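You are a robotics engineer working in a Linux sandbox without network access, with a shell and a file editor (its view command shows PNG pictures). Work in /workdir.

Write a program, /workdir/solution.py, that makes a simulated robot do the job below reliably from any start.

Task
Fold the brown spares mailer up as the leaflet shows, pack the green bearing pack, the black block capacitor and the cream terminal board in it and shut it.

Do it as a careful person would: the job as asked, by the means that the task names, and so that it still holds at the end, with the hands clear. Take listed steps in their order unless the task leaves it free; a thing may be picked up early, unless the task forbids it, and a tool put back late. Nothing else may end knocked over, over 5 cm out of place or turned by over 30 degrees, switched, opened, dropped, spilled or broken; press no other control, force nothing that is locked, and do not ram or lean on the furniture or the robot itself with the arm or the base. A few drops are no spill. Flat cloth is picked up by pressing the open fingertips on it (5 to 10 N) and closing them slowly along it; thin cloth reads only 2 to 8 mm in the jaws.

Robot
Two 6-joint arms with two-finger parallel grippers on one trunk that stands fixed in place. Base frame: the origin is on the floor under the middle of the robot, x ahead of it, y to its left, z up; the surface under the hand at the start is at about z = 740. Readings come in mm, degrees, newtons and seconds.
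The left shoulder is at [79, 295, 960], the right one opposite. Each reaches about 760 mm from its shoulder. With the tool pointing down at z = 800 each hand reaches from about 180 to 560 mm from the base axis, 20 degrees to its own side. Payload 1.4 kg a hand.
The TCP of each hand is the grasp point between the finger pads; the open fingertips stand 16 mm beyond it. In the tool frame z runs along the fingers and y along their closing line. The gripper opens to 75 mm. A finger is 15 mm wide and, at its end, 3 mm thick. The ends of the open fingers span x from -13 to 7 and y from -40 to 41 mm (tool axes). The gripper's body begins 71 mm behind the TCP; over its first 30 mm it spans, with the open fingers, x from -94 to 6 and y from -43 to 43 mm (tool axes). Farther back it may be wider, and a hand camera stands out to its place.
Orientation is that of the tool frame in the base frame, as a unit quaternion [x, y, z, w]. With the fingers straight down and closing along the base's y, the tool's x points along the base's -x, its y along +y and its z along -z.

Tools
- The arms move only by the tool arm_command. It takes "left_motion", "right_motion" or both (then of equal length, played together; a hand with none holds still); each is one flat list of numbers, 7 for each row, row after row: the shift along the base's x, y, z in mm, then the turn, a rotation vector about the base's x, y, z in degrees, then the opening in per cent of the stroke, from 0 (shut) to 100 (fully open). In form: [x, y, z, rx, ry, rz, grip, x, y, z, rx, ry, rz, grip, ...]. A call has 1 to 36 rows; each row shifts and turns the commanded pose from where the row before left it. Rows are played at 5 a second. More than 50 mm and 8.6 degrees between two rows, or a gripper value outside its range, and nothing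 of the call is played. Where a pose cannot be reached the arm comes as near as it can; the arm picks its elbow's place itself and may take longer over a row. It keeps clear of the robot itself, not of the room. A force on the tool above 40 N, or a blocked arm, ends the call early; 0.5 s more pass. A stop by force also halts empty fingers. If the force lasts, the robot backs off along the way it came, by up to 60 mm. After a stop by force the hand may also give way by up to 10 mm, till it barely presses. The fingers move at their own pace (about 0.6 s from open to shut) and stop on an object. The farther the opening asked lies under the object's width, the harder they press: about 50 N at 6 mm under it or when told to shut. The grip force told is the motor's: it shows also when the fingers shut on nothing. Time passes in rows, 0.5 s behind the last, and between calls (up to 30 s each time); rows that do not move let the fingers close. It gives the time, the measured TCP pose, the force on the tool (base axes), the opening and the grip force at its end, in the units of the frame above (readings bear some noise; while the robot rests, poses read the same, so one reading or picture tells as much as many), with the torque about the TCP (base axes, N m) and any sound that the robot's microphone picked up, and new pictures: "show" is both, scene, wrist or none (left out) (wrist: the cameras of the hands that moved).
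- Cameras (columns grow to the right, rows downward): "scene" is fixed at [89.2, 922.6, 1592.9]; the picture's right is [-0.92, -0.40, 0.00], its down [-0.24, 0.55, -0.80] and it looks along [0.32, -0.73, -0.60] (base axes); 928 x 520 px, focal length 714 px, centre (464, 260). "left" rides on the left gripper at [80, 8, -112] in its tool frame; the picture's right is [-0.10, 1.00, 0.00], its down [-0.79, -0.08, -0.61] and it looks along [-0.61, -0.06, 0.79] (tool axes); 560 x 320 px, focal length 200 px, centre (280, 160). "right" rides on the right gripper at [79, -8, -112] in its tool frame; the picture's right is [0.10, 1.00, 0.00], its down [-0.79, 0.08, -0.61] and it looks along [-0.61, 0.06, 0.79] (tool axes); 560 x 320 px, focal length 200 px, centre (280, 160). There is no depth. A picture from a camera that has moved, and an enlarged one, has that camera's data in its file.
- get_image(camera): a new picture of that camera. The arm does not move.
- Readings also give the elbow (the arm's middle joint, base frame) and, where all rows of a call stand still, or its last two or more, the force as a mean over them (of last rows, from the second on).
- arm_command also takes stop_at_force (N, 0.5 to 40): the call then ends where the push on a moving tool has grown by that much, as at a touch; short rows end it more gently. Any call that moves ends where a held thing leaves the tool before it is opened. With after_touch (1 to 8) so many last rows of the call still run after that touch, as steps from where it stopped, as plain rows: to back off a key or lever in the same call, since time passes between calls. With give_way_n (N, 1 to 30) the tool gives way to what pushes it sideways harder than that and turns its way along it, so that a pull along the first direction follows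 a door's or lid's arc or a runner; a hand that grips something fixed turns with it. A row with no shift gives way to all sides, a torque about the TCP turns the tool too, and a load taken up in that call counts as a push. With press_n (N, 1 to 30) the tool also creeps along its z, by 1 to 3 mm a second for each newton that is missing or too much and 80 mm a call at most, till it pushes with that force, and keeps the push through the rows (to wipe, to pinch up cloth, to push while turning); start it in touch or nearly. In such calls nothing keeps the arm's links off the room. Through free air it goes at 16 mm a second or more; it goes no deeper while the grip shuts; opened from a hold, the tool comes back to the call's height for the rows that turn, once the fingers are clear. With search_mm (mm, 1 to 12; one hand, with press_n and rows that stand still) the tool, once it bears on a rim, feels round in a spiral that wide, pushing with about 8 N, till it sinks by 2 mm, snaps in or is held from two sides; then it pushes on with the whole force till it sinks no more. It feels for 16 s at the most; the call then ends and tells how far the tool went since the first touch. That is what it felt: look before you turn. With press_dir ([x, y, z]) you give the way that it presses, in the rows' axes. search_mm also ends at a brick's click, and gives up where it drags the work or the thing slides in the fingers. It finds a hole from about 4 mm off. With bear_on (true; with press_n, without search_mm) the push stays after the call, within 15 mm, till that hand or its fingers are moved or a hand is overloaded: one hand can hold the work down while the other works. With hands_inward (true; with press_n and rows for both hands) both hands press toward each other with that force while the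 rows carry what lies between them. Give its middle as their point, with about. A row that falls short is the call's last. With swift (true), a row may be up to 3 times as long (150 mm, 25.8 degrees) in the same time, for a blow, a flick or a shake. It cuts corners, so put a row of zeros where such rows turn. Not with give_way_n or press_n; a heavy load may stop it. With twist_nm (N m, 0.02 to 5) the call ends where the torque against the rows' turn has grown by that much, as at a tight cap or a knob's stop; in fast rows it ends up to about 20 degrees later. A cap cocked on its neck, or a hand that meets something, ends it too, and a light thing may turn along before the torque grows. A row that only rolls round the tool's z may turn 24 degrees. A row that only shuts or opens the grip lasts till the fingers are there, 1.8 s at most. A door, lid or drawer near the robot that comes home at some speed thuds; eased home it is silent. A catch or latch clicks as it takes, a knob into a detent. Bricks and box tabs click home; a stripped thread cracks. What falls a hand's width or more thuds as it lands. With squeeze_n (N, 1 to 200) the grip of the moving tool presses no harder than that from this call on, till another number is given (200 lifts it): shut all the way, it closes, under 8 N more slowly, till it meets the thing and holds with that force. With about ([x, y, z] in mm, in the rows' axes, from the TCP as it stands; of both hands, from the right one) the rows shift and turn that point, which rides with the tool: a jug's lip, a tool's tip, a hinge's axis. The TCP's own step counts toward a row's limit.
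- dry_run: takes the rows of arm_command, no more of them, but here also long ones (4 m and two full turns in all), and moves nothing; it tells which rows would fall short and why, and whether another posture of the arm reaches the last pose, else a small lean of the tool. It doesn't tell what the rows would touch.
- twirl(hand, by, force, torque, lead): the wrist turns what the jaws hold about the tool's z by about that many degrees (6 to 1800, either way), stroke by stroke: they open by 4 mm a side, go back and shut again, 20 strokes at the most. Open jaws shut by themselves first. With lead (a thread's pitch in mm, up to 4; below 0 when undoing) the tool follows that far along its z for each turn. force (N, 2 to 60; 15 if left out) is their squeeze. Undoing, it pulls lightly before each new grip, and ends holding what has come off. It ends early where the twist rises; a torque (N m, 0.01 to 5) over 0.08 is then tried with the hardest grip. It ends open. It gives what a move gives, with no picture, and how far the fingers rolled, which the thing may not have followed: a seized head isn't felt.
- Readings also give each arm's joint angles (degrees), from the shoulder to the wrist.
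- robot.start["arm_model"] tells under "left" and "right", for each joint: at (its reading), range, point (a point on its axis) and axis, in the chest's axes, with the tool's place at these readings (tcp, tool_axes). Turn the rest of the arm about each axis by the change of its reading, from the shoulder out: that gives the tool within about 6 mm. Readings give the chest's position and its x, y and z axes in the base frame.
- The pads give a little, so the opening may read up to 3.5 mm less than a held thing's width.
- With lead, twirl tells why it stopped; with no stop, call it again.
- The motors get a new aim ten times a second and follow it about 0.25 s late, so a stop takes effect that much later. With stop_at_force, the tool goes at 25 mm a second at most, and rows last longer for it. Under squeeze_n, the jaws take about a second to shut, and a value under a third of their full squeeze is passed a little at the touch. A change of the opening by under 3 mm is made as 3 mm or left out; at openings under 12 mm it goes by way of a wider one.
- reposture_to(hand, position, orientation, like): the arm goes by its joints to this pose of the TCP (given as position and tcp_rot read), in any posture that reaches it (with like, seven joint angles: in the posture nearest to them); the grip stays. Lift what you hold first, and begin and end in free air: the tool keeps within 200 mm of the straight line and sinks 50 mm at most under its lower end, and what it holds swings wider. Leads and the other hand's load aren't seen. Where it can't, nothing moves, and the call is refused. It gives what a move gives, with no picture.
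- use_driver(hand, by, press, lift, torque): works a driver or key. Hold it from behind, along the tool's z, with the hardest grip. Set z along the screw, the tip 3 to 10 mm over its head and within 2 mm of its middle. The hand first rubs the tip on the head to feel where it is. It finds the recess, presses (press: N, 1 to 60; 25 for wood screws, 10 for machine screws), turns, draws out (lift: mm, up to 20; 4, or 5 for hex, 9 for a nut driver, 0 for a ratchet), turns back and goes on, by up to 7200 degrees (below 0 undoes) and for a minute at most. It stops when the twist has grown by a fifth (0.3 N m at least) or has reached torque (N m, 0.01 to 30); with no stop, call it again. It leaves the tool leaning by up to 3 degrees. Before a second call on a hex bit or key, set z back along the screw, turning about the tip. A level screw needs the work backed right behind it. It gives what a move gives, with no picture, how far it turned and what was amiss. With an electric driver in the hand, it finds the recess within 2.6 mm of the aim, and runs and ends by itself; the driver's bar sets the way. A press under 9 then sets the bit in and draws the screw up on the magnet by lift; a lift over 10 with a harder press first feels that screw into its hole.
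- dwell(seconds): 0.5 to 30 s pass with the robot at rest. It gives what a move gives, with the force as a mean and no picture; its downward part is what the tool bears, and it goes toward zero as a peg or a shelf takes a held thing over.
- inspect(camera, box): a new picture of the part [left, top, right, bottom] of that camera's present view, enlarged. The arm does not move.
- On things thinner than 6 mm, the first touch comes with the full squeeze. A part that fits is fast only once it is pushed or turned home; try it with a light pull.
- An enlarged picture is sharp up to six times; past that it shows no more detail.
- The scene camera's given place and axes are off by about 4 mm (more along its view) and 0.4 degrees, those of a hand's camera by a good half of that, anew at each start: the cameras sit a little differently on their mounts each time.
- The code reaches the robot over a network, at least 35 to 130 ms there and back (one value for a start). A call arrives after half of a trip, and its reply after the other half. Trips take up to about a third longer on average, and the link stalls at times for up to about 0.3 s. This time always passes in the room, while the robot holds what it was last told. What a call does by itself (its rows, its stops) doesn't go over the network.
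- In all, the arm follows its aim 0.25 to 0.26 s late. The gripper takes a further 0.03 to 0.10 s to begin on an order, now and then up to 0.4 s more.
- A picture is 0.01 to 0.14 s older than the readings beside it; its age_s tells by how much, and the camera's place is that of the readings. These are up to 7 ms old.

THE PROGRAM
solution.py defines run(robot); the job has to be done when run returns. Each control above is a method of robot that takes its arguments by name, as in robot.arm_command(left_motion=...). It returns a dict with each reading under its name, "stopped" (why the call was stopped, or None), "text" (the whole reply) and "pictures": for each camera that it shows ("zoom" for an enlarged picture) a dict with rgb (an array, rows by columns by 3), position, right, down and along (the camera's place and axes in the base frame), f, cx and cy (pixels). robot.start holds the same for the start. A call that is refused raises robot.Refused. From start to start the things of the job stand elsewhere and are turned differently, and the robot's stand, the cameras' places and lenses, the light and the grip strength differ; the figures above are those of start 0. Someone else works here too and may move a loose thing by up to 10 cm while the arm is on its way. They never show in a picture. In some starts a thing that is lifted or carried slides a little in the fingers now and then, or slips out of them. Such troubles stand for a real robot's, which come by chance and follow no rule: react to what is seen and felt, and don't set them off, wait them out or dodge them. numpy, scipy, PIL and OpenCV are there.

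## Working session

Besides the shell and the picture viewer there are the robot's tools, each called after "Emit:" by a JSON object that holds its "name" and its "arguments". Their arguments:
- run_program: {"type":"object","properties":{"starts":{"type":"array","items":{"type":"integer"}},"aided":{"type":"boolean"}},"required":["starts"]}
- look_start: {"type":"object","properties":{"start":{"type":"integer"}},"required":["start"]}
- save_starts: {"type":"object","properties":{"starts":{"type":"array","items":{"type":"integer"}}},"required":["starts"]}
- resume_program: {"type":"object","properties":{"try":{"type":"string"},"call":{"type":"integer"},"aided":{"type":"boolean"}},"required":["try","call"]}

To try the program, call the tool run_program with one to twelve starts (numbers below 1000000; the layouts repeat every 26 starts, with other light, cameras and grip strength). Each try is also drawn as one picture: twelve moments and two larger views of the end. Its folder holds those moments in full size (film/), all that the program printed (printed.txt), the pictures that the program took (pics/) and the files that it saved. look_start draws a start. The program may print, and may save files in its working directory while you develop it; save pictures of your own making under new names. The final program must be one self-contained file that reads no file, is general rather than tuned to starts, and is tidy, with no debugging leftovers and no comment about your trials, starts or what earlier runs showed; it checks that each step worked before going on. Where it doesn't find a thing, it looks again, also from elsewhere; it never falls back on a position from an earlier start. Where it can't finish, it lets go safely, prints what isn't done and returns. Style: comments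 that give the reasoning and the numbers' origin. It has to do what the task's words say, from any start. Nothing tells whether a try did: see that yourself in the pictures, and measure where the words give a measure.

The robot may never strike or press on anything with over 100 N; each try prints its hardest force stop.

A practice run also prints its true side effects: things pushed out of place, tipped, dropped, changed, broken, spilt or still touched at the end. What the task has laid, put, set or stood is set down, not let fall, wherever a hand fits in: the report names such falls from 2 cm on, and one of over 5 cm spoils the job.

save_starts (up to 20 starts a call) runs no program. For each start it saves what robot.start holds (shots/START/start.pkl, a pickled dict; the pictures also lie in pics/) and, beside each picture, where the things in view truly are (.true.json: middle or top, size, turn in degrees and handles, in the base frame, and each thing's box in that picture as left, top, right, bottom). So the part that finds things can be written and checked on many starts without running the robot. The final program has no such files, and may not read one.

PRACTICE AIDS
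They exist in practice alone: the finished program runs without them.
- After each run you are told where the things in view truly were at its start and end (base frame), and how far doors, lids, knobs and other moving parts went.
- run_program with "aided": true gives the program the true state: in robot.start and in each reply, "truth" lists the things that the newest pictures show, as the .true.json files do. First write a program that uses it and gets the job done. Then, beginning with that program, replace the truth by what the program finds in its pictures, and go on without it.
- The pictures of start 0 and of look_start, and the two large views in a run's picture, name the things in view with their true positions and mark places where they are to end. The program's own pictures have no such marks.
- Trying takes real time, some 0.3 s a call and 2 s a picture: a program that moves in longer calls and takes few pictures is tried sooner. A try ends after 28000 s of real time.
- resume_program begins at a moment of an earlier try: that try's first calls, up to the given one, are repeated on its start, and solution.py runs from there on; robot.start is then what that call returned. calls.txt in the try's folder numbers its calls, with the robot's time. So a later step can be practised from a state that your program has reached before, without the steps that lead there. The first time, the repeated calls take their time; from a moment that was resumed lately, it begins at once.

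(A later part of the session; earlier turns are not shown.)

```bash
cd /workdir; ls; wc -l src/*.py dev.py; cat b.sh
```

```text
__pycache__
b.sh
exp
m.py
mk.sh
mock
pics
runs
shots
solution.py
src
start0
t
tmp
zm.py
   65 src/a_base.py
  281 src/b_arm.py
   92 src/c_mailer.py
  215 src/d_sight.py
   82 src/dev.py
   77 src/f_watch.py
  667 src/m_job.py
 1479 total
#!/bin/bash
# b.sh main.py : build a development solution.py
cd /workdir; cat src/[a-z]_*.py src/dev.py $1 > solution.py
```

```bash
cd /workdir; cat src/a_base.py src/b_arm.py
```

```text
"""Fold the spares mailer as its leaflet shows, pack the three parts and shut it.

Units are mm, degrees and newtons. The mailer's own frame has its origin on the table under the
middle of the base panel, x to the right, y toward the lid and z up.
"""
import copy
import re

import cv2
import numpy as np
from scipy.ndimage import map_coordinates
from scipy.optimize import least_squares
from scipy.spatial.transform import Rotation

X, Y, Z = np.eye(3)
TABLE = 740.0
CARD = 3.0


class Stuck(Exception):
    """A step can't be completed."""


def unit(v):
    return np.asarray(v, float) / np.linalg.norm(v)


def cos(angle):
    return np.cos(np.radians(angle))


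def sin(angle):
    return np.sin(np.radians(angle))


def wrap(angle, period=360):
    return (angle + period / 2) % period - period / 2


def turn(axis, angle):
    """Matrix of a turn about a unit axis."""
    x, y, z = axis
    cross = np.array([[0, -z, y], [z, 0, -x], [-y, x, 0]])
    return np.eye(3) + sin(angle) * cross + (1 - cos(angle)) * cross @ cross


def rotvec(matrix):
    return Rotation.from_matrix(matrix).as_rotvec(degrees=True)


def spin(vector):
    return Rotation.from_rotvec(vector, degrees=True).as_matrix()


def attitude(along, camera):
    """Tool axes with the fingers pointing `along` and the camera's side (the fingers' straight
    edge, tool x) as near to `camera` as that allows."""
    z = unit(along)
    y = unit(np.cross(z, camera))
    return np.column_stack([np.cross(y, z), y, z])


def camera_axes(picture):
    given = np.column_stack([picture["right"], picture["down"], picture["along"]])
    return Rotation.from_matrix(given).as_matrix()

# ------------------------------------------------------------------------------------- the arms

JOINTS = [0, 1, 3, 4, 5, 6]     # the readings list a seventh joint, which is fixed
TIP = np.array([0, 0, 16.0])    # the fingertips' middle, from the TCP
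OPEN = 75.0
# Each joint is a spring toward its aim, in N m per radian, and lags by its friction, in degrees
# when it moves down or up its range. Both were identified from aims against readings.
STIFFNESS = np.array([80, 80, 80, 10, 10, 10.0])
FRICTION = np.array([[-0.3, -1.6, -0.7, -1.0, -0.75, -0.7], [0.3, 1.1, 0.8, 0.7, 0.75, 0.7]])


class OutOfReach(Stuck):
    pass


class Stopped(Stuck):
    pass


def lowest(axes):
    """How far the lowest corner of the shut fingertips lies below their middle."""
    return -min(axes[2] @ [x, y, 0] for x in (-8, 5) for y in (-2.5, 2.5))


class Arm:
    """One arm: its kinematics, its calibration and the rows that it has yet to play.

    All poses are those of the fingertips' middle. The joints are soft, so a pose is turned into
    joint angles, the lag of friction and the give under a wanted push are added to these, and the
    pose that this gives is what the robot is told.
    """

    def __init__(self, start, name):
        self.name = name
        self.side = 1 if name == "right" else -1
        model = start["arm_model"][name]
        chest = np.array([0, 0, round(start["chest position"][2], -1)])
        self.at = np.array(model["at"])[JOINTS]
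        self.low, self.high = np.array(model["range"])[JOINTS].T + [[1], [-1]]
        self.points = np.array(model["point"])[JOINTS] + chest
        self.axes = np.array([unit(model["axis"][j]) for j in JOINTS])
        self.tcp = np.array(model["tcp"]) + chest
        self.tool = Rotation.from_matrix(np.array(model["tool_axes"]).T).as_matrix()
        self.offset = np.zeros(6)       # true joint angles less their readings
        self.shift = np.zeros(3)        # true place of the arm's foot less the model's
        self.mount = np.zeros(6)        # true place and turn of the camera, in its own axes
        self.friction = FRICTION.copy()
        self.gap = OPEN
        self.read(start)
        self.restart()

    def restart(self):
        """Take the measured posture as the commanded one."""
        self.aim = self.sent = self.wanted = self.q
        self.heading = np.zeros(6)
        self.push = np.zeros(6)
        self.rows = []

    def read(self, reply):
        """Joint angles are told to 0.1 degree; the TCP's position (0.1 mm) sharpens them."""
        q = np.array(reply[self.name + "_joint angles"])[JOINTS]
        p, _, jacobian = self.chain(q)
        system = np.vstack([np.eye(6) / 0.04, np.radians(jacobian[:3]) / 0.1])
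        miss = np.r_[np.zeros(6), (reply[self.name + "_position"] - p) / 0.1]
        self.q = q + np.linalg.lstsq(system, miss, rcond=None)[0]
        self.opening = reply[self.name + "_finger_gap"]

    def chain(self, q, point=np.zeros(3)):
        """Position, axes and Jacobian of a point of the tool in the robot's own model."""
        axes, origin = np.eye(3), np.zeros(3)
        pivots, lines = [], []
        for pivot, axis, angle in zip(self.points, self.axes, q - self.at):
            pivots.append(axes @ pivot + origin)
            lines.append(axes @ axis)
            axes = axes @ turn(axis, angle)
            origin = pivots[-1] - axes @ pivot
        p = axes @ (self.tcp + self.tool @ point) + origin
        lines = np.array(lines)
        return p, axes @ self.tool, np.vstack([np.cross(lines, p - pivots).T, lines.T])

    def pose(self, q=None):
        """Where the fingertips truly are at these readings (the present ones if none)."""
        p, axes, _ = self.chain((self.q if q is None else q) + self.offset, TIP)
        return p + self.shift, axes

    def camera(self, picture, q=None):
        """The true place and axes of this hand's camera for a picture taken at these readings."""
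        told, told_axes, _ = self.chain(self.q if q is None else q, TIP)
        p, axes = self.pose(q)
        moved = axes @ told_axes.T
        axes = moved @ camera_axes(picture)
        return (p + moved @ (picture["position"] - told) + axes @ self.mount[:3],
                axes @ spin(self.mount[3:]))

    def solve(self, p, axes, q=None):
        """The readings at which the fingertips truly have this pose, or None."""
        if q is None:
            out = p - self.points[0]
            q = np.array([np.degrees(np.arctan2(out[1], out[0])), 30, 90, 45, 90, 0.0])
        weight = np.array([1, 1, 1, 200, 200, 200])
        for _ in range(30):
            here, now, jacobian = self.chain(q + self.offset, TIP)
            miss = weight * np.r_[p - self.shift - here, np.radians(rotvec(axes @ now.T))]
            if np.linalg.norm(miss) < 0.05:
                return q
            jacobian = jacobian * weight[:, None]
            step = np.degrees(np.linalg.solve(jacobian.T @ jacobian + 4 * np.eye(6),
                                              jacobian.T @ miss))
            q = np.clip(q + step * min(1, 25 / np.abs(step).max()), self.low, self.high)
        return None

    def reaches(self, p, axes, spare=4):
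        """Whether the pose leaves every joint some degrees to spare for friction and pushing."""
        q = self.solve(p, axes)
        return q is not None and min((q - self.low).min(), (self.high - q).min()) > spare

    def give(self, q, push):
        """How far the aim must lead the joints for a force and moment (N mm) at the fingertips."""
        jacobian = self.chain(q + self.offset, TIP)[2]
        return np.degrees(jacobian.T @ push / 1000 / STIFFNESS)

    def step(self, q, push):
        """Queue one posture; a joint that moves is led by its friction."""
        change = q - self.wanted
        moves = np.abs(change) > np.where(np.sign(change) == self.heading, 0, 0.15)
        self.heading = np.where(moves, np.sign(change), self.heading)
        self.wanted = np.where(moves, q, self.wanted)
        lag = np.where(self.heading > 0, self.friction[1], self.friction[0]) * (self.heading != 0)
        self.push = push
        self.command(self.wanted + lag + self.give(q, push))

    def split(self, first, last, gap):
        """The rows from one aim to the next, within a row's limits of 50 mm and 8.6 degrees."""
        (p0, axes0, _), (p1, axes1, _) = self.chain(first), self.chain(last)
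        size = max(np.linalg.norm(p1 - p0) / 46, np.linalg.norm(rotvec(axes1 @ axes0.T)) / 8)
        return [(between, gap) for between in np.linspace(first, last, int(size) + 2)[1:]]

    def command(self, aim):
        aim = np.clip(aim, self.low, self.high)
        self.rows += self.split(self.aim, aim, self.gap)
        self.aim = aim

    def motion(self, count):
        """The next rows in the robot's form: shifts and turns from the last commanded pose."""
        flat = []
        for aim, gap in self.wait(count - len(self.rows)).rows[:count]:
            (p0, axes0, _), (p1, axes1, _) = self.chain(self.sent), self.chain(aim)
            flat += [*(p1 - p0), *rotvec(axes1 @ axes0.T), np.clip(gap / OPEN, 0, 1) * 100]
            self.sent = aim
        return [float(v) for v in flat]

    def resume(self):
        """Lead from the measured posture back to the queued rows."""
        self.sent = self.q
        self.rows[:1] = self.split(self.q, *(self.rows or [(self.aim, self.gap)])[0])

    def to(self, p=None, axes=None, gap=None, push=(0, 0, 0), speed=120, by=0):
        """Queue a straight move to a pose (or `by` a shift), ending with that push."""
        p0, axes0 = self.pose(self.wanted)
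        p = (p0 if p is None else p) + by
        twist = np.zeros(3) if axes is None else rotvec(axes @ axes0.T)
        push0, push = self.push, np.r_[push, 0, 0, 0][:6]
        self.gap = self.gap if gap is None else gap
        count = 1 + int(max(np.linalg.norm(p - p0) * 5 / speed, np.linalg.norm(twist) / 7,
                            np.linalg.norm((push - push0)[:3]) / 4))
        for part in np.arange(1, count + 1) / count:
            q = self.solve(p0 + (p - p0) * part, spin(twist * part) @ axes0, self.wanted)
            if q is None:
                raise OutOfReach(f"the {self.name} hand can't reach {np.round(p)}")
            self.step(q, push0 + (push - push0) * part)
        return self

    def swing(self, p, axes, gap=None):
        """Queue a move by the joints, for free air: it never runs into a joint's limit."""
        goal = self.solve(p, axes)
        if goal is None:
            raise OutOfReach(f"the {self.name} hand can't reach {np.round(p)}")
        return self.posture(goal, gap)

    def posture(self, goal, gap=None):
        self.gap = self.gap if gap is None else gap
        (p0, axes0), (p, axes) = self.pose(self.wanted), self.pose(np.array(goal))
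        count = 1 + int(max(np.linalg.norm(p - p0) / 40, np.linalg.norm(rotvec(axes @ axes0.T)) / 7,
                            np.abs(goal - self.wanted).max() / 9))
        for q in np.linspace(self.wanted, goal, count + 1)[1:]:
            self.step(q, np.zeros(6))
        return self

    def back(self, distance, gap=None):
        """Queue a move back along the fingers."""
        return self.to(by=-distance * self.pose(self.wanted)[1][:, 2], gap=gap)

    def wait(self, rows=1, gap=None):
        self.gap = self.gap if gap is None else gap
        self.rows += [(self.aim, self.gap)] * rows
        return self

    def miss(self):
        return self.pose(self.wanted)[0] - self.pose()[0]

    def learn_friction(self):
        """At the end of a move in free air a joint's lag is its friction."""
        for joint in np.flatnonzero(self.heading):
            way = self.heading[joint]
            lag = way * np.clip(way * (self.aim[joint] - self.q[joint]), 0.1, 2.8)
            self.friction[int(way > 0), joint] += 0.3 * (lag - self.friction[int(way > 0), joint])

    def correct(self):
        """Queue a nudge against what the fingertips miss. The shoulder and elbow stick most, so
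        the lighter joints take the larger share; each one that moves is led by its friction."""
        give = self.give(self.wanted, self.push)
        lag = self.aim - self.q - give
        jacobian = np.radians(self.chain(self.q + self.offset, TIP)[2][:3])
        share = np.array([1, 0.25, 0.5, 1, 1, 0.3])
        shared = jacobian * share
        step = 0.5 * (self.wanted - self.q)
        step += share * np.linalg.solve(shared.T @ shared + 0.05 * np.eye(6),
                                        shared.T @ (self.miss() - jacobian @ step))
        moves = np.abs(step) * np.linalg.norm(jacobian, axis=0) > 0.35
        lead = np.where(step > 0, self.friction[1], self.friction[0])
        loaded = (np.sign(step) == np.sign(lag)) & (np.abs(lag) > 0.8 * np.abs(lead))
        self.heading = np.where(moves, np.sign(step), self.heading)
        self.command(np.where(moves, self.q + step + np.where(loaded, lag, 0.85 * lead) + give,
                              self.aim))


class Rig:
    """Both arms, and the calls that play their queued rows."""

    def __init__(self, robot):
        self.robot = robot
        self.left, self.right = Arm(robot.start, "left"), Arm(robot.start, "right")
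        self.arms = (self.left, self.right)
        self.reply = robot.start

    def other(self, arm):
        return self.left if arm is self.right else self.right

    def take(self, reply):
        self.reply = reply
        for arm in self.arms:
            arm.read(reply)
        return reply

    def meet(self):
        """Let the arm with fewer queued rows wait for the other."""
        count = max(len(arm.rows) for arm in self.arms)
        for arm in self.arms:
            arm.wait(count - len(arm.rows))

    def play(self, **options):
        """Play the queued rows of both arms together, 36 to a call.

        Card that slides between the open jaws counts as a held thing lost. Such a stop drops
        the commanded poses of both arms, so they are taken up again and the rest is played.
        """
        while busy := [arm for arm in self.arms if arm.rows]:
            count = min(36, max(len(arm.rows) for arm in busy))
            motions = {arm.name + "_motion": arm.motion(count) for arm in busy}
            stop = self.take(self.robot.arm_command(**motions, **options))["stopped"]
            if stop and "left the tool" not in stop:
                for arm in self.arms:
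                    arm.restart()
                raise Stopped(stop)
            row = re.search(r"row (\d+)", stop or "")
            for arm in self.arms:
                del arm.rows[:int(row[1]) - 1 if row else count]
                if stop:
                    arm.resume()

    def settle(self, arm, within=1.5, tries=3):
        """Play the rows and bring this hand, which is in free air, to where it is wanted."""
        self.play()
        arm.learn_friction()
        for _ in range(tries):
            if np.linalg.norm(arm.miss()) < within:
                break
            arm.correct()
            self.play()
```

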